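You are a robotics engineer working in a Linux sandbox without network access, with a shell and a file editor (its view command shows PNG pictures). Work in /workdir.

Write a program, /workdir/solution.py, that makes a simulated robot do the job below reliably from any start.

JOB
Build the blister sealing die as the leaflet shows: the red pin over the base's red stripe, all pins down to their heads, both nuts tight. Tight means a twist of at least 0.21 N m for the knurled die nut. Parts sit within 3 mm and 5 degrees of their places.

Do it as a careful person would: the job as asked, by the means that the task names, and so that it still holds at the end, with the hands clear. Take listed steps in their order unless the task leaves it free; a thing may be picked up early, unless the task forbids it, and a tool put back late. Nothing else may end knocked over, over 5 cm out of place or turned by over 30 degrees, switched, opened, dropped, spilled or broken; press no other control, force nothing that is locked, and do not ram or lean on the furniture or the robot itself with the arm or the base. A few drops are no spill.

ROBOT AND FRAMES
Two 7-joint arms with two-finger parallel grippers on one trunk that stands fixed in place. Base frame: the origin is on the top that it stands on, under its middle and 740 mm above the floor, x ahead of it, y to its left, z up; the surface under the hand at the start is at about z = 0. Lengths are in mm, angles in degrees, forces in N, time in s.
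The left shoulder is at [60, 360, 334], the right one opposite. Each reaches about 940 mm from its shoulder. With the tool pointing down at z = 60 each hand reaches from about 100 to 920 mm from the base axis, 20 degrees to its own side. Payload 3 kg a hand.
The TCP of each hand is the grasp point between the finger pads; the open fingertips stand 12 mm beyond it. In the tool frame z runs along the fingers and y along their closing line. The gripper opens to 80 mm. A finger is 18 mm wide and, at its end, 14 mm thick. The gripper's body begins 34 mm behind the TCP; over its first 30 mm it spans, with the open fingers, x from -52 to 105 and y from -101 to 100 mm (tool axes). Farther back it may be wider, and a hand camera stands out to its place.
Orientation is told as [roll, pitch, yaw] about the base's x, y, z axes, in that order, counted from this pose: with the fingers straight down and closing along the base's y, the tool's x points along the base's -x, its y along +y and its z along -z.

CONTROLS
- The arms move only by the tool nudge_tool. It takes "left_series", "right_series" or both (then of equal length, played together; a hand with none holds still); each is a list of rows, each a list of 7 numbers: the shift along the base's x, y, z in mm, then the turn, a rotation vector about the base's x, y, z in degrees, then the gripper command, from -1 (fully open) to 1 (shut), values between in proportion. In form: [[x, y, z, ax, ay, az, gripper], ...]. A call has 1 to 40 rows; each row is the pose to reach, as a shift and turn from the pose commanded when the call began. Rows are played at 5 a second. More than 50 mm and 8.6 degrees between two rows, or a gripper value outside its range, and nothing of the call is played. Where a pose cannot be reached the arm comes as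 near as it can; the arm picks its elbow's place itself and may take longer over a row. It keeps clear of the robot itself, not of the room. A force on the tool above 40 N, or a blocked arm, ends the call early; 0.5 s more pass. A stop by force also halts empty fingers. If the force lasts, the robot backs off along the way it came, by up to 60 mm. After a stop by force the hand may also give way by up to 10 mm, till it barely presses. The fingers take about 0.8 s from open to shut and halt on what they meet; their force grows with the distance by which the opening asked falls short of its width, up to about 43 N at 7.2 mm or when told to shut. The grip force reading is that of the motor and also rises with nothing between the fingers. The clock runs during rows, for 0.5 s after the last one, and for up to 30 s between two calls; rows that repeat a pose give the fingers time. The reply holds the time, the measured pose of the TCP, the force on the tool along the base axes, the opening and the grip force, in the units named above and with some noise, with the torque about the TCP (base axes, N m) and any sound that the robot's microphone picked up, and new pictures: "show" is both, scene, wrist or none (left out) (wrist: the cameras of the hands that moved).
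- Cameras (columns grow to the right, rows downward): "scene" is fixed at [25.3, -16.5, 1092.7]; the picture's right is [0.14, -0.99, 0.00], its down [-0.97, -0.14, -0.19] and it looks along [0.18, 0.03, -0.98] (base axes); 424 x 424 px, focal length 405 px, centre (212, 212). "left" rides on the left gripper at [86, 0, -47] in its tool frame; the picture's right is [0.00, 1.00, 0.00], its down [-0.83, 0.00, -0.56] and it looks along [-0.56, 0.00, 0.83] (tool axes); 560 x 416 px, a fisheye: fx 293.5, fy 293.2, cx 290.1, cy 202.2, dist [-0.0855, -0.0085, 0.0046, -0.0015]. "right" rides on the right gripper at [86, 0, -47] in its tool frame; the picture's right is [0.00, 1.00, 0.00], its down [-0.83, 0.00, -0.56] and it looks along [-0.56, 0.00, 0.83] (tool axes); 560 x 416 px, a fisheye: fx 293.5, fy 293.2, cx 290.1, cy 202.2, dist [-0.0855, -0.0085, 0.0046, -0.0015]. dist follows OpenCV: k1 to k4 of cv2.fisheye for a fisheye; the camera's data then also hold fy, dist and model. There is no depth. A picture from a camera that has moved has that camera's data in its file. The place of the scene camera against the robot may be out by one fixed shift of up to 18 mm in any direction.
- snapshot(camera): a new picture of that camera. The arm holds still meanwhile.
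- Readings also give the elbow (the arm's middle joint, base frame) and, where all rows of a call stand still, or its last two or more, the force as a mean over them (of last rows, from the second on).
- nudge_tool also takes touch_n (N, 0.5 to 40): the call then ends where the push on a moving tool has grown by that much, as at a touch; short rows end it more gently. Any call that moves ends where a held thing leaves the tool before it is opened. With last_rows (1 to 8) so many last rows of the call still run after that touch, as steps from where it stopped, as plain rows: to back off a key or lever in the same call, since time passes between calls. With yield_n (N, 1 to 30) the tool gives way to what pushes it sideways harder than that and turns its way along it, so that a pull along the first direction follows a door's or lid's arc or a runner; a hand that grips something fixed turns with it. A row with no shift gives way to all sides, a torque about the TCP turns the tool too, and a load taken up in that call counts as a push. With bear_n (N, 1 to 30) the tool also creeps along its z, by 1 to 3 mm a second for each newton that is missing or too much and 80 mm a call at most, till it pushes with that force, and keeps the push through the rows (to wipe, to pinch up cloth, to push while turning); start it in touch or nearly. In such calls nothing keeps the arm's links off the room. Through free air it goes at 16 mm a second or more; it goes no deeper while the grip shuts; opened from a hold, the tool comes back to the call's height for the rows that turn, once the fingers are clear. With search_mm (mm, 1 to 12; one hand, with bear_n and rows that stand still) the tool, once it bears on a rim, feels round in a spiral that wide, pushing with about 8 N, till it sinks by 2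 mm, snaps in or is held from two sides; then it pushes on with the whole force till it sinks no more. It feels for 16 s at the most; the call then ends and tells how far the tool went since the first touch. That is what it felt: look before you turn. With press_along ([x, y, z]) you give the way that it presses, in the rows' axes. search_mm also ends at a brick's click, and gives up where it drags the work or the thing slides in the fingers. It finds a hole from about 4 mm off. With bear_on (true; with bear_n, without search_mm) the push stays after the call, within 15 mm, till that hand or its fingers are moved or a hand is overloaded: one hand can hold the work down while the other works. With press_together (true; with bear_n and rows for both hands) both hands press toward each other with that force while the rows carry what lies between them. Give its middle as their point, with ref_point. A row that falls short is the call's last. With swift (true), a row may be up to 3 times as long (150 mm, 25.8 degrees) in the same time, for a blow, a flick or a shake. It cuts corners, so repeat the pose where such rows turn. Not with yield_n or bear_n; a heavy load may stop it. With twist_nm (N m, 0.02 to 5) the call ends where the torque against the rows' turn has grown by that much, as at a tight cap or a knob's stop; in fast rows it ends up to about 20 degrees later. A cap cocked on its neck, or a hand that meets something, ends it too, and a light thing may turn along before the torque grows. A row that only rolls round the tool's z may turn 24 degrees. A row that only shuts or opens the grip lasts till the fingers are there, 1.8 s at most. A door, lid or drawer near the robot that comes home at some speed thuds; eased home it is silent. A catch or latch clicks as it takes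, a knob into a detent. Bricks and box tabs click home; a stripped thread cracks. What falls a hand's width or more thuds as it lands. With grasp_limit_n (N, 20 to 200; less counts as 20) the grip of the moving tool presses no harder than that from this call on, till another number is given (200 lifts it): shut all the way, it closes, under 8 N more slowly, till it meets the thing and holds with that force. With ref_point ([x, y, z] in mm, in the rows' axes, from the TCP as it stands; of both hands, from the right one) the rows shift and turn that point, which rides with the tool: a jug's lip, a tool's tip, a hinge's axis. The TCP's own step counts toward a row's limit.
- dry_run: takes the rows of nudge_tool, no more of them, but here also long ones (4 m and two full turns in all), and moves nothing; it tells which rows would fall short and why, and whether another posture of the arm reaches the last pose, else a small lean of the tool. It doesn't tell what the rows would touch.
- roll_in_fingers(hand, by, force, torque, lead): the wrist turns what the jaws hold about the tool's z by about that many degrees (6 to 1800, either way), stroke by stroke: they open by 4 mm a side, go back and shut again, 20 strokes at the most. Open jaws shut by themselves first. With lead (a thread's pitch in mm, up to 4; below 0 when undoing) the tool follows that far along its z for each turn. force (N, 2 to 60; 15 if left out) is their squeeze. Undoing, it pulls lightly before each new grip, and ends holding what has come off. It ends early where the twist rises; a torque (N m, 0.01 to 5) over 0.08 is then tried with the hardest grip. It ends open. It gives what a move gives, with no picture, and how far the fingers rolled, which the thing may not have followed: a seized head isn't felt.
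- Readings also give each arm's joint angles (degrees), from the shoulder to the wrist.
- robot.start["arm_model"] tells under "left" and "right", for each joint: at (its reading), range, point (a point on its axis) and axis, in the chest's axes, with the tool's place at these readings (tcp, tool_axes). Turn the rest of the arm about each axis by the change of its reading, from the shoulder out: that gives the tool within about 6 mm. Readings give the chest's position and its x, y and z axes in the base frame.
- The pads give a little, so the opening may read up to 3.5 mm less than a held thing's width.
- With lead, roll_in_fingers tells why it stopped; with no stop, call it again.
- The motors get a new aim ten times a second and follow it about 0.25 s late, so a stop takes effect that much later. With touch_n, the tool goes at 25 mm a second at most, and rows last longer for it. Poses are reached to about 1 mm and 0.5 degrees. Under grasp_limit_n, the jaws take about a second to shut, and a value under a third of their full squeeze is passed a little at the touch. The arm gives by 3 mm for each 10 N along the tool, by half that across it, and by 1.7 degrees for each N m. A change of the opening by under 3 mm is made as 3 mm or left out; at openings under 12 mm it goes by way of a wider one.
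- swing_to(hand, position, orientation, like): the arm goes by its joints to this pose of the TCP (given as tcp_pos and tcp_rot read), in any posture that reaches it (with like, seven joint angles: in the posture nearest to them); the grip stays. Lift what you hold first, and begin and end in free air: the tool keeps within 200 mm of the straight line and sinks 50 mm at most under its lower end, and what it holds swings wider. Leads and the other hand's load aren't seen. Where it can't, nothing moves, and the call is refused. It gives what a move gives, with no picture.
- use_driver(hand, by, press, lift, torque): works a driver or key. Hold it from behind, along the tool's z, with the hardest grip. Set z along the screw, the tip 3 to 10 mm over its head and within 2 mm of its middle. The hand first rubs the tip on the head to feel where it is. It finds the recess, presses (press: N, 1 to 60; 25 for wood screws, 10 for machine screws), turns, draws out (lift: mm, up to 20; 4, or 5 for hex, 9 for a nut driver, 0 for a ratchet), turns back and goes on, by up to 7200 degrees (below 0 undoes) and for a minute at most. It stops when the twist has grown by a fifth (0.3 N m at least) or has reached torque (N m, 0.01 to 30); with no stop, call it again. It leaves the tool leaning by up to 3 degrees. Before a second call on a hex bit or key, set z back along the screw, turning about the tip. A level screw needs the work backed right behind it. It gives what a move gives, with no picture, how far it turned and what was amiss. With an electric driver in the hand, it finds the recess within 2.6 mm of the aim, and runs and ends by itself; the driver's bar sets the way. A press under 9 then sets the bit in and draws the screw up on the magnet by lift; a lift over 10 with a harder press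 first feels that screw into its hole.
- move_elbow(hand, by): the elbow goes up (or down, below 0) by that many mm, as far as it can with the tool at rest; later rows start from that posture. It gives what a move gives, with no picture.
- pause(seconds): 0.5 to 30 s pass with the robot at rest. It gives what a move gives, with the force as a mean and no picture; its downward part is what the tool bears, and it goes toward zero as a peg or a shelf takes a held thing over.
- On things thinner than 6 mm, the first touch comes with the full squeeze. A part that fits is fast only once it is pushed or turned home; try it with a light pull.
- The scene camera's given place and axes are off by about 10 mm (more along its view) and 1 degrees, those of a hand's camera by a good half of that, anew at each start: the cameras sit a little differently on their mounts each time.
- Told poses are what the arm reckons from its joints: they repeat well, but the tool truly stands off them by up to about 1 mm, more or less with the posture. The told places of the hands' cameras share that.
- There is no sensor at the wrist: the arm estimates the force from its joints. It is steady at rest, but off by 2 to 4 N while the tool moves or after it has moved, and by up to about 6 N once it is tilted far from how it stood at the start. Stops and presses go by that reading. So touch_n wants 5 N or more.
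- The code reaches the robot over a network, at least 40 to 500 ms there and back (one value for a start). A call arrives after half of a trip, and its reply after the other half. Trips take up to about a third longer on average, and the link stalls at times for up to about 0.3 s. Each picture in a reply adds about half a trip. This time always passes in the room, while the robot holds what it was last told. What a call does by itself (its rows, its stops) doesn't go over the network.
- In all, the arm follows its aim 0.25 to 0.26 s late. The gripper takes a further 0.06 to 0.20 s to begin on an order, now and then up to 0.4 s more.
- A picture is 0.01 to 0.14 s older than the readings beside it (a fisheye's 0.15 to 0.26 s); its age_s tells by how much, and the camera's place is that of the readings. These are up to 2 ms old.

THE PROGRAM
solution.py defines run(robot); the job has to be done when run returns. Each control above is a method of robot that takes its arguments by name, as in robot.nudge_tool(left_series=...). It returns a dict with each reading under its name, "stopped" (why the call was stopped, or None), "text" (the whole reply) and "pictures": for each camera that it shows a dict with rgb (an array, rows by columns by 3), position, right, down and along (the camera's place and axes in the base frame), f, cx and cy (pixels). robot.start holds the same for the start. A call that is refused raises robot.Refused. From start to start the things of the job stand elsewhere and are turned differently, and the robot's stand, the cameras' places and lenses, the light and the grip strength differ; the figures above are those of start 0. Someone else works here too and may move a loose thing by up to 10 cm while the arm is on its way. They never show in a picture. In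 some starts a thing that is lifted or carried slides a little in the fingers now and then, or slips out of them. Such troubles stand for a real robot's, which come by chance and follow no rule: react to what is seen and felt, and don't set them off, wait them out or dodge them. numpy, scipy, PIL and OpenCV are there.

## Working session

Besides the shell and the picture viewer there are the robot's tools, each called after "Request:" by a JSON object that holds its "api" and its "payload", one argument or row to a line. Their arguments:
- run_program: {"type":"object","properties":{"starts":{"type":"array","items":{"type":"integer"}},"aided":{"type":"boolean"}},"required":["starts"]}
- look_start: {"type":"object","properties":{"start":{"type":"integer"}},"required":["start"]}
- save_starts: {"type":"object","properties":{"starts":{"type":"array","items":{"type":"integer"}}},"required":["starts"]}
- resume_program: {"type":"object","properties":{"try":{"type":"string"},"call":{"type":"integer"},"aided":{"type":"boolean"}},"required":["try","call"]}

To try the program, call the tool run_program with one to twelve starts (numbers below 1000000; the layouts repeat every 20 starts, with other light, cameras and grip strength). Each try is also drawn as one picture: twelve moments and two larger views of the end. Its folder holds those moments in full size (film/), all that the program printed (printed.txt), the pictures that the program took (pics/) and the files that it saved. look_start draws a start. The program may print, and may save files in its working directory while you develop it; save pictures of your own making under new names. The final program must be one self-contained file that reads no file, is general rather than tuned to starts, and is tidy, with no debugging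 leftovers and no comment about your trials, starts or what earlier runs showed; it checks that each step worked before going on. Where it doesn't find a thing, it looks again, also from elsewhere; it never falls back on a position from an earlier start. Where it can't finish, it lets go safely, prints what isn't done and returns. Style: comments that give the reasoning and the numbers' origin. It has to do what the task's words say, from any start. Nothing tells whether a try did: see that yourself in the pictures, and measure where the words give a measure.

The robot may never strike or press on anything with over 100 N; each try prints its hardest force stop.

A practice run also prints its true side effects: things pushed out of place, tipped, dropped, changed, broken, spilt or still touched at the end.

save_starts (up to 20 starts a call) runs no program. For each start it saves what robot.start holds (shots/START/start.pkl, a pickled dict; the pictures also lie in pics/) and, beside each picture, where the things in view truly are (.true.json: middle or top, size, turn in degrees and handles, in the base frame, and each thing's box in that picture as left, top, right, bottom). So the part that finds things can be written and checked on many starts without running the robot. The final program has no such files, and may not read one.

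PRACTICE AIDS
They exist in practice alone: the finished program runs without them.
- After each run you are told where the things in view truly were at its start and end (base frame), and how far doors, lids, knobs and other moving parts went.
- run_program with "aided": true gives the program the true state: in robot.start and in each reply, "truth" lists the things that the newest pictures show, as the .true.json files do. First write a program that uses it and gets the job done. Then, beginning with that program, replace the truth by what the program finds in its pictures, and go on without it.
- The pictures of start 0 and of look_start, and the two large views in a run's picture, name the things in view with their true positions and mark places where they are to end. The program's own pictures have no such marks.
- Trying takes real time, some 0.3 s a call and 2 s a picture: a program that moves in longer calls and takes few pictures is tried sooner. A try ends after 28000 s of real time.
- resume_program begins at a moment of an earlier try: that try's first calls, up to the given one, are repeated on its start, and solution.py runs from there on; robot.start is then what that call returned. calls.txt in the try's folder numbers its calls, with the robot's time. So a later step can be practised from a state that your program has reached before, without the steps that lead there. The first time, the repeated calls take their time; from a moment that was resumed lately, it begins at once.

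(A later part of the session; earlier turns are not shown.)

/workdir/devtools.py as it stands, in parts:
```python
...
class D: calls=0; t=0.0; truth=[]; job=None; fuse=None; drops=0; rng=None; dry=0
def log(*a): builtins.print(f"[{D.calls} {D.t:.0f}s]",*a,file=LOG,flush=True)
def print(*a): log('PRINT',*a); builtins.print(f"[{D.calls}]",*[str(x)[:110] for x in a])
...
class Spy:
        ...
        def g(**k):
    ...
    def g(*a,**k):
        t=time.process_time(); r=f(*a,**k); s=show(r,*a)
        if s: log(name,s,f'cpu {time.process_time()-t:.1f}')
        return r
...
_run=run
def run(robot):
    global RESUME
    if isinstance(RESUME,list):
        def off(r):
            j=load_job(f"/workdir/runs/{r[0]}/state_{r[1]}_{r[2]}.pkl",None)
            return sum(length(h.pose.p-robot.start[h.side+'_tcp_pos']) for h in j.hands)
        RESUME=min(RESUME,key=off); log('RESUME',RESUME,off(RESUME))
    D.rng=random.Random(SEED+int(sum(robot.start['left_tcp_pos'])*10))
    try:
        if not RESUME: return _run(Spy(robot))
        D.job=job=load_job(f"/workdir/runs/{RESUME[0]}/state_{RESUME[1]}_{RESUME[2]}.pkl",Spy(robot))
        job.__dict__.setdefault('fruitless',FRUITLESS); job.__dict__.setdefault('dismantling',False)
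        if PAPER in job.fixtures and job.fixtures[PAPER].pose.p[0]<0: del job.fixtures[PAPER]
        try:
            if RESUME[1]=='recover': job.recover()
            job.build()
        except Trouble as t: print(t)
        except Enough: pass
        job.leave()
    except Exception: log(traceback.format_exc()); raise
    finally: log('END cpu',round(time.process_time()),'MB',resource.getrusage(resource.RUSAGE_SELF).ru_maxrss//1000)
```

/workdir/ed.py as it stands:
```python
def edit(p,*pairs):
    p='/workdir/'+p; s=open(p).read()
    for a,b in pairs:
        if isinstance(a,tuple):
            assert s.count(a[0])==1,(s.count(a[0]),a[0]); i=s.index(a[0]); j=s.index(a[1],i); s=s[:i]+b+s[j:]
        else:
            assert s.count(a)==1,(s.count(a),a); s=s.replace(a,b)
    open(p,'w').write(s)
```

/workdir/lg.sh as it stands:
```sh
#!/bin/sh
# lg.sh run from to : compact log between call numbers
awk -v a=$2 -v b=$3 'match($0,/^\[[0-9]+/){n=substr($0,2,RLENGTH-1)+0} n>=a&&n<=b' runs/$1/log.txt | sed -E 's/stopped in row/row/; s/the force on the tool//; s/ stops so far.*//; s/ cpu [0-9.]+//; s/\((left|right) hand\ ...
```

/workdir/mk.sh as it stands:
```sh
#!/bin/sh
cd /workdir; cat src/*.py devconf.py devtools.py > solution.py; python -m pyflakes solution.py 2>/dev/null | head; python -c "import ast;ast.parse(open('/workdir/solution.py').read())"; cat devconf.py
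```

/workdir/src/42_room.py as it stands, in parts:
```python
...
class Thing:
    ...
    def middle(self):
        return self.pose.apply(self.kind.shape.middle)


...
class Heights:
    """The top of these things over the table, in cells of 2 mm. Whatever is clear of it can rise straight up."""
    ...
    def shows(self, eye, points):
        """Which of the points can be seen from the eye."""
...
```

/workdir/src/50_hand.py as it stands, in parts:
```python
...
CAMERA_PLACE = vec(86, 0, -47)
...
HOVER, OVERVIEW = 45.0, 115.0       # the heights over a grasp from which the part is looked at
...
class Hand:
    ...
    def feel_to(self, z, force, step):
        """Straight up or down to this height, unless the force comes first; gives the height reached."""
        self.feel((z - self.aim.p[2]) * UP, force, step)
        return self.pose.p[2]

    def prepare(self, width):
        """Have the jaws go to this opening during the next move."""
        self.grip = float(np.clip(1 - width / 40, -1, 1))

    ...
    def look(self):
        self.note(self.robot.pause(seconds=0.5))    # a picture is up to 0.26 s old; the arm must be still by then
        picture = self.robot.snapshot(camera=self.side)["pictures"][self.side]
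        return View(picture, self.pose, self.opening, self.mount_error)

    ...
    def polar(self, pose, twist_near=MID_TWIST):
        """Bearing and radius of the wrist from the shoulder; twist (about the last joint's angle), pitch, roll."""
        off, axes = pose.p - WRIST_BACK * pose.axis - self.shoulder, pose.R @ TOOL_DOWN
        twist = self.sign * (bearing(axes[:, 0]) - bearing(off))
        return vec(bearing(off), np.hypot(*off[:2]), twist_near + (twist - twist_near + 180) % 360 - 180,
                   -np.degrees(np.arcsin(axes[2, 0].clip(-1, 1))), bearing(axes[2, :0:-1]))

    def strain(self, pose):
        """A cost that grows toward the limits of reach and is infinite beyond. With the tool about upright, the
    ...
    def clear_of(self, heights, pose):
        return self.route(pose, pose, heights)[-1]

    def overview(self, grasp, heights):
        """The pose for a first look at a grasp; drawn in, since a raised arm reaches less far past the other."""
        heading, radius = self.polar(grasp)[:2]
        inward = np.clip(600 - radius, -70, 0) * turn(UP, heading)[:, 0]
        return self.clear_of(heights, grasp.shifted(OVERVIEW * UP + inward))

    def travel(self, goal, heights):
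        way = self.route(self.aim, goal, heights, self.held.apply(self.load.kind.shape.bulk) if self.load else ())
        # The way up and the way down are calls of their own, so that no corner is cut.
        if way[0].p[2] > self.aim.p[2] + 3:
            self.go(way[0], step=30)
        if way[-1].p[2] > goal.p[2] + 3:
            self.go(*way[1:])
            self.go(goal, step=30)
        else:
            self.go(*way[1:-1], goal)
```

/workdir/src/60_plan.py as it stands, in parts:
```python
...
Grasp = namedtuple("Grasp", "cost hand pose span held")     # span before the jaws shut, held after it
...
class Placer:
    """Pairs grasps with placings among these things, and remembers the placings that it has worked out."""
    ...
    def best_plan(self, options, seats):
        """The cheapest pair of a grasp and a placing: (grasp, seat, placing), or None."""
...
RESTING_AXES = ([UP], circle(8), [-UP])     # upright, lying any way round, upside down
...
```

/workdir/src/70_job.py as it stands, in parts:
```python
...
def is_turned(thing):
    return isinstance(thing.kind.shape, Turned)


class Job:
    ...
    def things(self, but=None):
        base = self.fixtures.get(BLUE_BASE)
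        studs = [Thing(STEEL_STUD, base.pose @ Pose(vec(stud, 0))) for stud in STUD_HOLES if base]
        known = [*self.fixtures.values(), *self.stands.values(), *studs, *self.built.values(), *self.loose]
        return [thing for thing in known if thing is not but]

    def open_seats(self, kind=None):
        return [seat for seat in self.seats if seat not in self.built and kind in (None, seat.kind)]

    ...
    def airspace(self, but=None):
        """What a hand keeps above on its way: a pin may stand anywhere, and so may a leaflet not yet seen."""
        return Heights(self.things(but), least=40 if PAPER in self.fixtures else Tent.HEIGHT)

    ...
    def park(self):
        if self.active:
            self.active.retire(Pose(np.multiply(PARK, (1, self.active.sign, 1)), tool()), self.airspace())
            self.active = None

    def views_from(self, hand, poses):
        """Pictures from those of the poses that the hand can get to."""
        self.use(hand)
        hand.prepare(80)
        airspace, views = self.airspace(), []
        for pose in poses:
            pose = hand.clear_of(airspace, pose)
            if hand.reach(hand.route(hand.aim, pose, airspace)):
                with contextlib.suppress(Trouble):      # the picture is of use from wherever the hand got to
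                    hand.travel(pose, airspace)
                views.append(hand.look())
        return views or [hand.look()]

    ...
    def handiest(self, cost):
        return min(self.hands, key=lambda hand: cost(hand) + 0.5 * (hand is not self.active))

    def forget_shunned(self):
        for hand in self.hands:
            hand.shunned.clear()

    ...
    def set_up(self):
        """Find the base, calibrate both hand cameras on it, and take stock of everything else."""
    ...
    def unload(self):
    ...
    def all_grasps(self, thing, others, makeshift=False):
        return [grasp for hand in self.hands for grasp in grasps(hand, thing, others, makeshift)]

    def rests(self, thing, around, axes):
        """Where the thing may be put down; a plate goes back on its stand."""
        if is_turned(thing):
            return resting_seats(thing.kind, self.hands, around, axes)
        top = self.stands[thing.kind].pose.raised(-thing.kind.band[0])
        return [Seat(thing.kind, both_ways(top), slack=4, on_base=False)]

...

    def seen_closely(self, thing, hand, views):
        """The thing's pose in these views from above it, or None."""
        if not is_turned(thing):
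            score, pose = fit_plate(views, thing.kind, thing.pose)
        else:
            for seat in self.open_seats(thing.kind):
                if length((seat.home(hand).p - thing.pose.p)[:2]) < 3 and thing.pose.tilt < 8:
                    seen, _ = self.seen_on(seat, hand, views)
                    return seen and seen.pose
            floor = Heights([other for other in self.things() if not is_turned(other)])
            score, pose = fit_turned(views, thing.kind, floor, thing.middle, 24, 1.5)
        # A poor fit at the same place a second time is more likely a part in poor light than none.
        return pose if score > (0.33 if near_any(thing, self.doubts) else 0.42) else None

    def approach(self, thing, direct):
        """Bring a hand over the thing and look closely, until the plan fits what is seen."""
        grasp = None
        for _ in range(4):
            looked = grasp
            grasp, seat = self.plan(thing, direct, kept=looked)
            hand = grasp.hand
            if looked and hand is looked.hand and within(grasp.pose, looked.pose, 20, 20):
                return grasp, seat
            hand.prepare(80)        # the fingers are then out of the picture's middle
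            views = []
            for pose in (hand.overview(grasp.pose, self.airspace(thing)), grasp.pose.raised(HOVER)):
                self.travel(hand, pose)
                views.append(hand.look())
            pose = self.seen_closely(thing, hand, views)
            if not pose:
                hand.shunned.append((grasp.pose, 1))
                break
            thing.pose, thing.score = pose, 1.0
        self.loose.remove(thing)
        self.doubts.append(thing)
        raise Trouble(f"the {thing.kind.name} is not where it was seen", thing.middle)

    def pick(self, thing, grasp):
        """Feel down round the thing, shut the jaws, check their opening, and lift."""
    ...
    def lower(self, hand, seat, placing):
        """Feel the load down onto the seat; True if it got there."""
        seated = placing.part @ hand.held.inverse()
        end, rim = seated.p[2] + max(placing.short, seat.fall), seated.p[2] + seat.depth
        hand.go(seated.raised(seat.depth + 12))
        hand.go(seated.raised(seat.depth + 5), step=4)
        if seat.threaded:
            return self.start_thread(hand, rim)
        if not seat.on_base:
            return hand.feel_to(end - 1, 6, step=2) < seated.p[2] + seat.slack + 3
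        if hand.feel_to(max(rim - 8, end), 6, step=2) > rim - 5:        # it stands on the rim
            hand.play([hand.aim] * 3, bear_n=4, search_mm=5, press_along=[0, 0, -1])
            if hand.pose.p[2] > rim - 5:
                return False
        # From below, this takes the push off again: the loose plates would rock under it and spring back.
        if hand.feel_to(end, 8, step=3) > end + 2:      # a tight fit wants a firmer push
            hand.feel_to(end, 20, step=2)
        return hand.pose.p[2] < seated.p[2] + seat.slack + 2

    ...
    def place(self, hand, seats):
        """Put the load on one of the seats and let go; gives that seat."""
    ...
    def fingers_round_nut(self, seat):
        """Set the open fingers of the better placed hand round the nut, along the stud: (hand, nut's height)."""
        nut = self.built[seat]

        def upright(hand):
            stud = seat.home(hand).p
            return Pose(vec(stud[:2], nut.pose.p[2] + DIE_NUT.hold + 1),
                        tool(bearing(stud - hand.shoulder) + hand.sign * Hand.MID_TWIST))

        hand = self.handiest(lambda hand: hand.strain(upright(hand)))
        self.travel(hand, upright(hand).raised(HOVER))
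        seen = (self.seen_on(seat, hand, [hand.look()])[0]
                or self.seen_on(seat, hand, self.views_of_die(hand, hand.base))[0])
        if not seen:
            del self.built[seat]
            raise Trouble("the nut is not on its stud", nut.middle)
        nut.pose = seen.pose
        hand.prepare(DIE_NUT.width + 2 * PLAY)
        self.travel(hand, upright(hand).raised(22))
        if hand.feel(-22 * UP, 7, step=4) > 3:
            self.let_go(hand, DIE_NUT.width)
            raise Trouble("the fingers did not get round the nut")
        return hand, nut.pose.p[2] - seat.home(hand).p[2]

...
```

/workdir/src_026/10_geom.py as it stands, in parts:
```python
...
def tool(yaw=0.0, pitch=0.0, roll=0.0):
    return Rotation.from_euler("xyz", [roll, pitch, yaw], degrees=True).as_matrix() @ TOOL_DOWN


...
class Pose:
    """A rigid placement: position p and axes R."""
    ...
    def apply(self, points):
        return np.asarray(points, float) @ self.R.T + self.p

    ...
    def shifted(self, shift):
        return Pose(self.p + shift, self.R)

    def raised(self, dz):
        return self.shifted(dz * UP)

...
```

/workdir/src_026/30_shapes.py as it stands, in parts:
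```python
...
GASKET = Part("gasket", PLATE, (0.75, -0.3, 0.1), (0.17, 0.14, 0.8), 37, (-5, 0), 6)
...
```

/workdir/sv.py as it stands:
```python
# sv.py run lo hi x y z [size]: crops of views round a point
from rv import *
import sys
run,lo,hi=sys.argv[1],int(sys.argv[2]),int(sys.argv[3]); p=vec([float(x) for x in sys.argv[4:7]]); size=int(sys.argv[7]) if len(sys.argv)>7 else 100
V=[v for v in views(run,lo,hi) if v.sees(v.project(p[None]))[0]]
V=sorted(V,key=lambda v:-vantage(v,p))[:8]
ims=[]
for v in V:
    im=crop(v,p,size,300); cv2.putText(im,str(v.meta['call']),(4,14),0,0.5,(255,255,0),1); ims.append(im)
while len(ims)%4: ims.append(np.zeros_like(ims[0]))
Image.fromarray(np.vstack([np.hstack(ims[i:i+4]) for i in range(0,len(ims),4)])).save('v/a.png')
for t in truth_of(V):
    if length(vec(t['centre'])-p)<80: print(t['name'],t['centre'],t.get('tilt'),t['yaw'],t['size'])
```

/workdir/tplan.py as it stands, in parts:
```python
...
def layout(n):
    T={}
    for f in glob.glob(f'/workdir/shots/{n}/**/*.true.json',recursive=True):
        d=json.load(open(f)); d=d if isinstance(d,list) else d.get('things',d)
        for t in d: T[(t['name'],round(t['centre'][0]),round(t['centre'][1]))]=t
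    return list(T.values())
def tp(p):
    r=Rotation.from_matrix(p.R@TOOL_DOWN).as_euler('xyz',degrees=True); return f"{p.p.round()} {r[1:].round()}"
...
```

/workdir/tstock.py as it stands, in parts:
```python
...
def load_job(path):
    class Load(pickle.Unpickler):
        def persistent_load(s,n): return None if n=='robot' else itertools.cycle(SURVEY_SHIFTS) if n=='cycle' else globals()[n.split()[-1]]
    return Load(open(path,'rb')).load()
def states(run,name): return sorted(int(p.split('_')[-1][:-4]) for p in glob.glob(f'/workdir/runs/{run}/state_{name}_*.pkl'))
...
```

```bash
cd /workdir && ./lg.sh 027_start39 462 545 230 | grep -v "^ " | grep -v "^\[[0-9]*\] [lr] [0-9]* \[" | cut -c1-220; echo; grep -h "lower nut" runs/02[67]*/log.txt | grep -c ok=True;  grep "lower nut" runs/0[12]*/log.txt | grep ok=False | cut -c1-120
```

```text
[470] fit_seated nut n=5 0.78 off [0.4 -0.2 7. ] tilt 0.4 truth [300. 38. 70.] tilt 0 yaw 108.0 ERR [0.3 0.1 0.9]
[470] fit_seated nut n=5 0.07 off [-0.3 1.6 -1.3] tilt 0.3 truth [300. 38. 70.] tilt 0 yaw 108.0 ERR [-0.2 -234. -7.4]
[470] fit_seated brass pin n=5 0.52 off [0.8 -0.1 0.1] tilt 0.8 truth [344. -120. 55.] tilt 0 yaw 104.0 ERR [0.6 0.2 1. ]
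[470] fit_seated brass pin n=5 0.49 off [1.3 0. 0.1] tilt 1.1 truth [345. -40. 55.] tilt 0 yaw -170.0 ERR [0. 0.2 1. ]
[470] fit_seated brass pin n=5 0.66 off [1.1 0.2 0.7] tilt 0.1 truth [257. -79. 55.] tilt 0 yaw -120.0 ERR [0.2 -0.4 1.6]
[470] fit_seated red pin n=5 0.76 off [0.9 1. 0.1] tilt 0.5 truth [301. -151. 55.] tilt 0 yaw -67.0 ERR [-0.1 0.3 1. ]
[486] swing r 0 [369.7 -559.9 419.8] [0. -0.3 0. ] F [0.3 -0.2 0. ] w 80.0 
[498] find_turned nut 0.88@[406 -418 12]/0
[498] take_stock 
[498] STATE next_action
[501] swing l 0 [370.2 560.8 419.4] [0.1 -0.1 0. ] F [-0.9 0.2 1.3] w 79.8 
[502] within_reach PLAN nut at [406.2 -417.6 3.8] tilt 0.0 yaw 0.0 -> right cost 1.4+1.6 grasp [406.2 -417.6 19.8] rpy [0. 10. 45.] place [300.1 -197.6 79.9] rpy [0. 10. 105.] short 0.0 
[510] within_reach PLAN nut at [406.5 -417.2 4.1] tilt 0.0 yaw 0.0 -> right cost 0.5+1.6 grasp [406.5 -417.2 20.1] rpy [0. 10. 45.] place [300.1 -197.6 79.9] rpy [0. 10. 105.] short 0.0 
[512] r 1 {'grasp_limit_n': 200} [406.4 -418.4 65. ] [-0.2 10.3 44.7] F [-0.5 -0.5 0.3] w 42.0 
[514] r 8 {'touch_n': 7} [406.9 -417.7 20.1] [-0.2 10.3 44.8] F [0.3 -0.5 0.1] w 42.0 
[515] r 1 {'grasp_limit_n': 20} [406.9 -417.8 20.2] [-0.2 10.3 44.7] F [0.4 -0.7 0.3] w 29.6 
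[521] fit_held nut change [0. -0.4 0.1] 0.7deg; world [300.8 -198. 87.3] tilt 0.3 yaw 75.0 truth [301. -199. 95.] tilt 0 yaw -3.0 ERR [-0.2 1. 0.3]
[524] r 8 {'touch_n': 6} [300.1 -198. 81. ] [0.1 11.1 119.7] F [-0.3 0. -1.7] w 28.7 STOP row 7 touch
[525] r 20 {'bear_n': 3} [299.5 -198. 78.9] [0.1 11.5 -30.3] F [-6.4 2.7 4.2] w 28.7 
[526] r 6 {'touch_n': 7} [299.5 -198. 78.9] [0.1 11.6 -30.5] F [-3.3 2.4 0. ] w 28.7 STOP row 4 touch
[526] lower nut ok=True over seat [-1. -0.6 -1.2]
[527] r 1 {'grasp_limit_n': 200} [299.5 -198. 78.9] [0.1 11.6 -30.6] F [0.7 -1.2 -0.8] w 41.8 
[531] fit_seated nut n=1 0.84 off [1.2 -1.5 5.4] tilt 0.7 truth [300. -198. 70.] tilt 0 yaw -150.0 ERR [1.2 -1.1 -0.7]
[531] STATE next_action
[535] fit_seated nut n=1 0.62 off [0.3 0.7 5.9] tilt 0.8 truth [300. 38. 70.] tilt 0 yaw 108.0 ERR [0.3 1. -0.2]
[538] r 6 {'touch_n': 7} [302.2 37.4 78.6] [0.1 -0.2 103.8] F [-0.3 -0.9 0.4] w 41.8 
[539] roll_ r 0 {'by': 576.0, 'force': 15, 'torque': 0.3, 'lead': 1.25} [299.6 37.5 76.7] [-0.1 -0.1 67.4] F [-0.5 0.1 -0.7] w 44.7 fingers rolled: 576.0 | strokes: 5
[540] r 1 {'grasp_limit_n': 200} [299.6 37.5 76.7] [-0.1 -0.1 67.4] F [-0.5 0.1 -0.6] w 41.8 
[545] fit_seated nut n=1 0.63 off [0. 1.1 3.7] tilt 1.2 truth [300. 38. 68.] tilt 0 yaw -112.0 ERR [0. 1.3 -0.4]

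46
runs/026_start17/log.txt:[891 1646s] lower nut ok=False over seat [1.4 1.7 6.7] cpu 0.0
runs/027_start32/log.txt:[516 922s] lower nut ok=False over seat [0.5 0.5 6.6] cpu 0.0
runs/027_start39/log.txt:[438 630s] lower nut ok=False over seat [ 2.4 -0.2 -0.9] cpu 0.0
```

```bash
cd /workdir && grep "PRINT\|STATE\|find_turned brass\|PLAN\|fit_plate" runs/027_start24/log.txt | sed -E 's/ cpu.*//; s/ +/ /g' | awk -F'[' '{n=$2+0} n>=200 && n<=1000' | cut -c1-200
```

```text
[201 291s] STATE next_action
[202 291s] within_reach PLAN brass pin at [376. 74.5 0.1] tilt 0.0 yaw 0.0 -> left cost 0.3+0.0 grasp [376. 74.5 33.6] rpy [ 0. 0. -180.] place [343.4 -19.2 71.8] rpy [ 0. 0. -105.4] short 0.0 
[211 301s] within_reach PLAN brass pin at [375.6 76.1 1.2] tilt 0.0 yaw 0.0 -> left cost -0.3+0.0 grasp [375.6 76.1 34.7] rpy [ 0. 0. -180.] place [343.4 -19.2 71.8] rpy [ 0. 0. -105.4] short 0.0 
[218 310s] PRINT the brass pin slipped out of the fingers
[218 310s] STATE recover
[277 378s] find_turned brass pin 0.82@[406 2 19]/0 0.80@[249 191 18]/0 0.57@[377 143 6]/90 0.35@[317 431 18]/117 0.32@[257 433 16]/112 0.26@[313 265 21]/90
[277 378s] STATE next_action
[281 416s] within_reach PLAN brass pin at [378. 161. 6.1] tilt 90.0 az -93 yaw -2.6 -> left cost 6.4+0.0 grasp [381. 144.2 15.1] rpy [ 0. 10. 17.4] place [531.1 470.9 15.8] rpy [ 0. -5. -45.] short 0.
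[289 427s] PRINT the brass pin is not where it was seen
[289 427s] STATE recover
[351 507s] find_turned brass pin 0.80@[407 2 19]/0 0.77@[249 191 18]/0 0.55@[377 143 6]/90 0.39@[258 169 62]/131 0.25@[319 445 1]/132 0.23@[250 446 1]/103
[351 507s] STATE next_action
[352 507s] within_reach PLAN brass pin at [263. 156.7 74.2] tilt 130.6 az 111 yaw 37.1 -> right cost 1.8+0.9 grasp [257.3 171.5 69.8] rpy [ 0. 0. 111.] place [ 573.4 -449.6 16.4] rpy [ -5.1 -28.6 93.6
[360 546s] within_reach PLAN brass pin at [248.6 189.2 0.6] tilt 0.0 yaw 0.0 -> right cost 0.2+0.0 grasp [248.6 189.2 34.1] rpy [ 0. 0. 120.] place [343.9 59.3 71.3] rpy [ 0. 0. 104.2] short 0.0 
[368 553s] within_reach PLAN brass pin at [248.7 189.1 0.9] tilt 0.0 yaw 0.0 -> right cost 0.2+0.0 grasp [248.7 189.1 34.4] rpy [ 0. 0. 120.] place [343.9 59.3 71.3] rpy [ 0. 0. 104.2] short 0.0 
[388 574s] STATE next_action
[389 574s] within_reach PLAN brass pin at [249. 191.1 0.4] tilt 0.0 yaw 0.0 -> right cost 0.0+0.0 grasp [249. 191.1 33.9] rpy [ 0. 0. 120.] place [342.8 -20.7 71.3] rpy [ 0. 0. 89.2] short 0.0 
[396 582s] PRINT the brass pin is not where it was seen
[396 582s] STATE recover
[457 657s] find_turned brass pin 0.76@[407 1 17]/0 0.43@[378 140 7]/90 0.30@[349 66 30]/0 0.30@[372 121 23]/119 0.28@[250 432 15]/114 0.27@[314 435 7]/90
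[457 657s] STATE next_action
[458 657s] within_reach PLAN brass pin at [406.8 0.5 -0.5] tilt 0.0 yaw 0.0 -> left cost 0.0+0.0 grasp [406.8 0.5 33. ] rpy [ 0. 0. -90.] place [343.4 -19.2 71.8] rpy [ 0. 0. -105.4] short 0.0 
[466 693s] within_reach PLAN brass pin at [406.8 2.9 0.8] tilt 0.0 yaw 0.0 -> left cost -0.6+0.0 grasp [406.8 2.9 34.3] rpy [ 0. 0. -90.] place [343.4 -19.2 71.8] rpy [ 0. 0. -105.4] short 0.0 
[486 714s] STATE next_action
[486 714s] PRINT no way was found to take a brass pin
[486 714s] STATE recover
[545 787s] find_turned brass pin 0.57@[377 143 6]/90 0.36@[350 -29 30]/0 0.29@[260 433 16]/109 0.28@[313 439 9]/90 0.24@[ 314 -234 12]/121 0.23@[ 245 -405 17]/113
[545 787s] STATE next_action
[546 787s] within_reach PLAN brass pin at [377.5 160.7 6.1] tilt 90.0 az -92 yaw -1.7 -> right cost 6.5+0.0 grasp [383.6 144.9 15.1] rpy [ 0. 10. 18.3] place [ 578.4 -448. 16.6] rpy [-0. -5. -0.] shor
[553 823s] PRINT the brass pin is not where it was seen
[553 823s] STATE recover
[616 902s] find_turned brass pin 0.56@[376 142 6]/90 0.38@[253 430 19]/113 0.32@[355 -32 26]/25 0.28@[243 255 15]/53 0.27@[325 266 18]/0 0.26@[353 52 30]/0
[616 902s] STATE next_action
[616 902s] PRINT no way was found to take a brass pin
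[616 902s] STATE recover
[677 1005s] find_turned brass pin 0.56@[376 143 6]/90 0.30@[349 -27 31]/0 0.25@[ 236 -222 18]/0 0.23@[315 444 3]/112 0.23@[252 264 22]/90 0.23@[ 310 -235 12]/125
[677 1005s] STATE next_action
[677 1005s] PRINT no way was found to take a brass pin
[677 1005s] STATE recover
[738 1106s] find_turned brass pin 0.56@[377 142 6]/90 0.35@[249 438 13]/121 0.30@[315 432 17]/119 0.23@[354 49 34]/27
[738 1106s] STATE next_action
[739 1106s] within_reach PLAN brass pin at [342.3 -20.7 37.4] tilt 0.9 yaw -90.8 -> left cost 0.0+0.0 grasp [342.2 -21.1 70.9] rpy [ 0. 0. -105.] place [434.1 -95.9 33.5] rpy [ 0. -0.9 -119.2] short 0
[746 1144s] within_reach PLAN brass pin at [343.4 -18.5 39.1] tilt 0.5 yaw -90.4 -> left cost -0.6+0.0 grasp [343.2 -18.6 72.6] rpy [ 0. 0. -105.] place [434. -96. 33.5] rpy [ -0. -0.3 -119.6] short 0
[763 1168s] STATE next_action
[764 1168s] within_reach PLAN brass pin at [344.2 59.2 37.5] tilt 0.2 yaw -90.8 -> left cost 0.0+0.0 grasp [344.1 59.2 71. ] rpy [ 0. 0. -90.] place [428. -22. 33.5] rpy [ -0. 0. -119.2] short 0.0 RES
[771 1179s] within_reach PLAN brass pin at [343.4 61.5 38.7] tilt 0.3 yaw -90.4 -> left cost -0.6+0.0 grasp [343.6 61.5 72.2] rpy [ 0. 0. -90.] place [428. -22. 33.5] rpy [ -0. 0. -119.6] short 0.0 RE
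[788 1203s] STATE next_action
[789 1203s] within_reach PLAN gasket at [299.7 21.1 56.3] tilt 0.0 yaw -90.4 -> left cost 0.6+0.1 grasp [337.2 20.9 64.3] rpy [ 0. 0. -90.4] place [ 317.6 -314.2 29. ] rpy [ 0. 0.2 -90.6] short 0.0 RE
[795 1209s] fit_plate gasket 0.95 [299.1 21.7 56.5] tilt 0.3 yaw -90.4 truth [299. 21. 55.5] tilt 0 yaw -90.0 ERR [0.1 0.7 1. ]
[796 1209s] within_reach PLAN gasket at [299.1 21.7 56.5] tilt 0.3 yaw -90.4 -> left cost -0.1+0.1 grasp [336.6 21.4 64.4] rpy [ 0.3 0. -90.4] place [ 317.6 -314.2 28.7] rpy [ 0. 0.4 -90.6] short 0.0 
[802 1218s] PRINT the gasket slipped out of the fingers
[802 1218s] STATE recover
[862 1292s] find_turned brass pin 0.83@[427 -23 19]/0 0.83@[433 -98 19]/0 0.61@[377 143 5]/90
[862 1292s] STATE next_action
[866 1311s] within_reach PLAN gasket at [299.7 20.1 56.5] tilt 0.1 yaw -90.0 -> left cost 0.8+0.1 grasp [337.2 20.1 64.3] rpy [ 0.1 0. -90. ] place [ 317.6 -314.2 28.8] rpy [ 0. 0.2 -90.6] short 0.0 R
[873 1322s] fit_plate gasket 0.96 [299.7 20.7 56.3] tilt 0.3 yaw -90.1 truth [300. 19. 55.5] tilt 0 yaw -90.0 ERR [-0.3 1.7 0.8]
[874 1322s] within_reach PLAN gasket at [299.7 20.7 56.3] tilt 0.3 yaw -90.1 -> left cost 0.0+0.1 grasp [337.2 20.7 64.4] rpy [ 0.3 -0. -90.1] place [ 317.6 -314.2 28.9] rpy [ 0. 0.4 -90.6] short 0.0 
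[891 1343s] STATE next_action
[897 1356s] within_reach PLAN cavity plate at [299.3 19.9 50.8] tilt 0.0 yaw -90.8 -> right cost 0.3+0.2 grasp [336.8 19.4 51.3] rpy [ 0. -5. 89.2] place [318.5 355.6 26.5] rpy [ 0. -4.7 89.9] short 0
[904 1368s] fit_plate cavity plate 0.74 [299.3 20.2 50.9] tilt 0.2 yaw -90.9 truth [299. 20. 50.] tilt 0 yaw -90.0 ERR [0.3 0.2 0.9]
[905 1368s] within_reach PLAN cavity plate at [299.3 20.2 50.9] tilt 0.2 yaw -90.9 -> right cost -0.6+0.2 grasp [336.8 19.6 51.3] rpy [ 0.2 -5. 89.1] place [318.5 355.6 26.5] rpy [ 0. -4.6 89.9] short
[922 1389s] STATE next_action
[922 1389s] PRINT the die is taken apart as far as it can be
[922 1389s] STATE recover
[985 1465s] find_turned brass pin 0.84@[426 -25 18]/0 0.71@[ 432 -100 18]/0 0.63@[378 141 6]/90
[985 1465s] STATE next_action
[986 1465s] within_reach PLAN brass pin at [378.7 158.7 6.5] tilt 90.0 az -94 yaw -3.6 -> left cost 1.9+0.1 grasp [377.6 140.8 13.5] rpy [ 0. 0. -3.6] place [529.4 474.6 13. ] rpy [ 0. -7.5 -45. ] sho
[994 1502s] within_reach PLAN brass pin at [376.9 160.9 7.1] tilt 90.0 az -91 yaw -1.1 -> left cost 0.6+0.0 grasp [376.6 142.9 13.5] rpy [ 0. 0. -1.1] place [530. 474. 12.4] rpy [ 0. 0. -45.] short 0.
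```

```bash
cd /workdir && python sv.py 027_start24 282 290 377 143 6 160 && cp v/a.png v/b.png && python sv.py 027_start24 547 554 377 143 6 160 && python - <<'E'
from PIL import Image
import numpy as np
a=np.array(Image.open('/workdir/v/a.png'));b=np.array(Image.open('/workdir/v/b.png'))
Image.fromarray(np.hstack([b[:,:600],a[:,:600]])).save('/workdir/v/a.png')
E
./lg.sh 027_start24 278 289 250 | grep -v "^ "; ./lg.sh 027_start24 486 486;
```

```text
brass guide pin [376.0, 142.0, 6.0] 90 179.0 [12.0, 12.0, 36.0]
die spacer [300.0, 139.0, 26.0] 0 -83.0 [21.0, 21.0, 28.0]
brass guide pin [376.0, 142.0, 6.0] 90 179.0 [12.0, 12.0, 36.0]
die spacer [300.0, 139.0, 26.0] 0 -83.0 [21.0, 21.0, 28.0]
[278] r 20 [465.4 -423.1 386.5] [0. 9.3 0.1] F [0.8 -0.1 0.7] w 79.8 
[279] r 10 [369.8 -560. 419.7] [0.3 0. 0.3] F [0.8 0.7 0.1] w 79.8 
[280] swing r 0 [370.2 -559.6 419.6] [0.2 0.1 0.3] F [0.9 0.6 0.2] w 79.8 
[281] within_reach PLAN brass pin at [378. 161. 6.1] tilt 90.0 az -93 yaw -2.6 -> left cost 6.4+0.0 grasp [381. 144.2 15.1] rpy [0. 10. 17.4] place [531.1 470.9 15.8] rpy [0. -5. -45.] short 0.0 REST
[282] l 20 [419.2 246.1 196.4] [0.2 7.8 13.7] F [-0.4 1. 0.2] w 80.0 
[283] l 6 [380.7 143.8 129.8] [0.2 9.8 17.6] F [1.2 2.1 0.7] w 80.0 
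[286] l 1 [381.4 144.2 93. ] [0.1 9.9 17.7] F [0.6 0.5 0.7] w 80.0 
[287] l 2 [380.7 143.9 59. ] [0.1 9.9 17.6] F [-0.4 0.1 0.4] w 80.0 
[289] PRINT the brass pin is not where it was seen
[289] STATE recover
[486] fit_seated brass pin n=1 0.48 off [-0.5 0.4 -0. ] tilt 0.4 truth [343. -20. 55.] tilt 0 yaw -91.0 ERR [-0.2 1.2 1.3]
[486] STATE next_action
[486] PRINT no way was found to take a brass pin
[486] STATE recover
```

View /workdir/v/a.png

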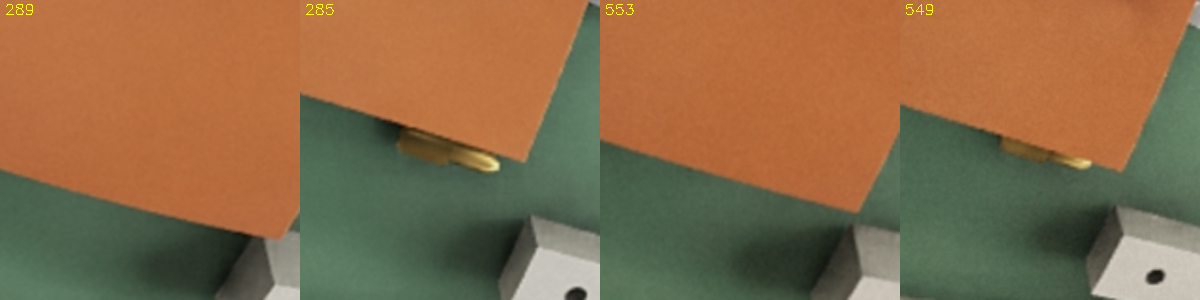

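```bash
cd /workdir && python - <<'E'
from ed import edit
edit('src/50_hand.py',
(('''        heading, radius = self.polar(grasp)[:2]
        inward = np.clip(600''','''    def travel(self, goal, heights):'''),
'''        inward = self.sign * np.clip(self.polar(grasp)[1] - 600, 0, 70)     # sideways, to keep off that arm's foot
        return self.clear_of(heights, grasp.shifted([0, inward, OVERVIEW]))

'''))
edit('src/70_job.py',
('''    def seen_closely(self, thing, hand, views):''','''    def close_views(self, thing, grasp):
        """Two pictures on the way down to the grasp; the hand turns for them if the thing would be hidden."""
        hand, hover, views = grasp.hand, grasp.pose.raised(HOVER), []
        others, bulk = Heights(self.things(but=thing)), thing.pose.apply(thing.kind.shape.bulk)

        def hidden(pose):
            return 1 - others.shows(pose.apply(CAMERA_PLACE), bulk).mean()

        stances = [Pose(hover.p, tool(yaw)) for yaw in range(0, 360, 30)]
        stance = min(stances, key=lambda pose: hand.strain(pose) + 8 * hidden(pose))
        if is_turned(thing) and hidden(hover) > hidden(stance) + 0.25:
            views = self.views_from(hand, [stance.raised(OVERVIEW - HOVER), stance])
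            self.travel(hand, hover)
            return views
        hand.prepare(80)        # the fingers are then out of the picture's middle
        for pose in (hand.overview(grasp.pose, self.airspace(thing)), hover):
            self.travel(hand, pose)
            views.append(hand.look())
        return views

    def seen_closely(self, thing, hand, views):'''),
(('''            hand.prepare(80)        # the fingers are then out of the picture's middle
            views = []
            for pose in (hand.overview(grasp.pose, self.airspace(thing)), grasp.pose.raised(HOVER)):''','''            if not pose:
                hand.shunned.append((grasp.pose, 1))'''),
'''            pose = self.seen_closely(thing, hand, self.close_views(thing, grasp))
'''),
('''        if hand.feel_to(max(rim - 8, end), 6, step=2) > rim - 5:        # it stands on the rim
''','''        # It stands on the rim if it is felt there twice; a mere brush stops the hand only once.
        if all(hand.feel_to(max(rim - 8, end), 6, step=2) > rim - 5 for _ in range(2)):
'''),
('''        hand = self.handiest(lambda hand: hand.strain(upright(hand)))
''','''        # An arm that is folded up swings its elbow as the wrist rolls, so the one nearer to mid reach is taken.
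        hand = self.handiest(lambda hand: hand.strain(upright(hand)) + abs(hand.polar(upright(hand))[1] - 540) / 100)
'''))
E
cat > /tmp/t.py <<'E'
import sys; sys.path.insert(0,'/workdir')
from tstock import *
from tplan import tp
j=load_job('runs/027_start39/state_recover_445.pkl'); h=j.active; print(h.held.p,h.held.axis)
for sl in (4,6,8,10):
    R=j.rests(h.load,Heights(j.things()),np.vstack(RESTING_AXES))
    for r in R: r.slack=sl
    p=Placer(j.things()).best_plan([Grasp(0,h,None,None,h.held)],R); print(sl,p and (p[2].cost,p[2].short,p[2].part.tilt))
# how often would the hand turn for the close look?
import glob
n=k=0
for d in sorted(glob.glob('runs/027_*')):
    run=os.path.basename(d)
    for s in states(run,'next_action'):
        j=load_job(f'runs/{run}/state_next_action_{s}.pkl')
        if not j.open_seats(): continue
        th=next((t for t in j.loose if t.kind is j.open_seats()[0].kind),None)
        if not th or not is_turned(th) or th.pose.tilt>20 and s not in(277,545): continue
        j.within_reach=lambda *a:True; j.forget_shunned()
        try:
            G=j.all_grasps(th,j.things(but=th),True); g=(Placer(j.things(but=th)).best_plan(G,j.open_seats(th.kind)) or [min(G,key=lambda g:g.cost)])[0]
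        except Exception as e: continue
        hand=g.hand; hover=g.pose.raised(HOVER); others,bulk=Heights(j.things(but=th)),th.pose.apply(th.kind.shape.bulk)
        hidden=lambda pose:1-others.shows(pose.apply(CAMERA_PLACE),bulk).mean()
        st=min([Pose(hover.p,tool(y)) for y in range(0,360,30)],key=lambda p:hand.strain(p)+8*hidden(p)); n+=1
        if hidden(hover)>0.1: k+=1; print(run,s,th.kind.name,th.middle.round(),f'{hidden(hover):.2f} {hidden(st):.2f}',tp(g.pose),tp(st))
print(n,k)
E
python /tmp/t.py
```

```text
[ 0.27 -0.62  9.9 ] [ 0.27 -0.   -0.96]
4 None
6 (np.float64(0.9983430670106357), np.float64(5.002907752990723), 0.0)
8 (np.float64(0.9983430670106357), np.float64(5.002907752990723), 0.0)
10 (np.float64(0.9983430670106357), np.float64(5.002907752990723), 0.0)
027_start21 335 brass pin [312.  81.  18.] 0.46 0.00 [312.  81.  34.] [ 0. 60.] [312.  81.  79.] [  0. 120.]
027_start24 277 brass pin [377. 143.   6.] 1.00 0.00 [381. 144.  15.] [10. 17.] [381. 144.  60.] [ 0. 90.]
027_start24 545 brass pin [377. 143.   6.] 0.96 0.00 [384. 145.  15.] [10. 18.] [384. 145.  60.] [ 0. 90.]
027_start25 303 red pin [173.  83.  18.] 0.46 0.00 [173.  83.  33.] [  10. -180.] [173.  83.  78.] [  0. 120.]
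027_start34 273 brass pin [238.  35.  19.] 0.19 0.00 [238.  35.  35.] [  0. 105.] [238.  35.  80.] [ 0. 90.]
027_start39 379 red pin [389. -46.  18.] 0.35 0.00 [389. -46.  34.] [0. 0.] [389. -46.  79.] [  0. -90.]
89 6
```

```bash
cd /workdir && python - <<'E'
from ed import edit
edit('src/70_job.py',
('''            with contextlib.suppress(Trouble):
                self.place(hand, self.rests(thing, Heights(self.things()), np.vstack(RESTING_AXES)))
''','''            rests = self.rests(thing, Heights(self.things()), np.vstack(RESTING_AXES))
            for rest in rests:      # any posture will do now, so it may be let go higher up
                rest.slack = 10
            with contextlib.suppress(Trouble):
                self.place(hand, rests)
'''))
edit('devtools.py',("        if not RESUME: return _run(Spy(robot))\n","        if 'PROBE' in globals(): return PROBE(Spy(robot))\n        if not RESUME: return _run(Spy(robot))\n"))
E
cat > devconf.py <<'E'

DROP_P={}; MAX_DROPS=4; TIGHTEN=True; SEED=2; FRUITLESS=0; RESUME=None
def PROBE(robot):
    D.job=job=Job(robot); job.set_up()
    for k in range(3):
        log('STATE next_action')
        try:
            thing=next(t for t in job.loose if t.kind is GASKET)
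            grasp,seat=job.approach(thing,True); job.pick(thing,grasp)
            job.place(grasp.hand,job.rests(thing,None,None)); job.forget_shunned(); job.park()
            thing.pose=thing.pose.shifted([random.gauss(0,0.7),random.gauss(0,0.7),0.5])
        except Trouble as t:
            print(t); log('STATE recover')
            if 'slipped' in str(t): break
            job.unload(); job.park()
    job.leave=None; job.park()
E
./mk.sh >/dev/null; awk 'length>120{print FILENAME": "FNR}' src/*.py; python - <<'E'
import sys; sys.path.insert(0,'/workdir')
from tplan import *
print([(n,[tuple(int(c) for c in t['centre'][:2]) for t in layout(n) if 'gasket' in t['name']][0]) for n in range(20)])
E
```

```text
[(0, (280, -315)), (1, (230, -415)), (2, (230, -365)), (3, (280, -315)), (4, (280, -315)), (5, (230, -365)), (6, (280, -415)), (7, (280, -415)), (8, (230, -465)), (9, (280, -415)), (10, (230, -465)), (11, (280, -465)), (12, (230, -465)), (13, (230, -465)), (14, (280, -465)), (15, (230, -465)), (16, (280, -365)), (17, (280, -315)), (18, (280, -465)), (19, (280, -415))]
```

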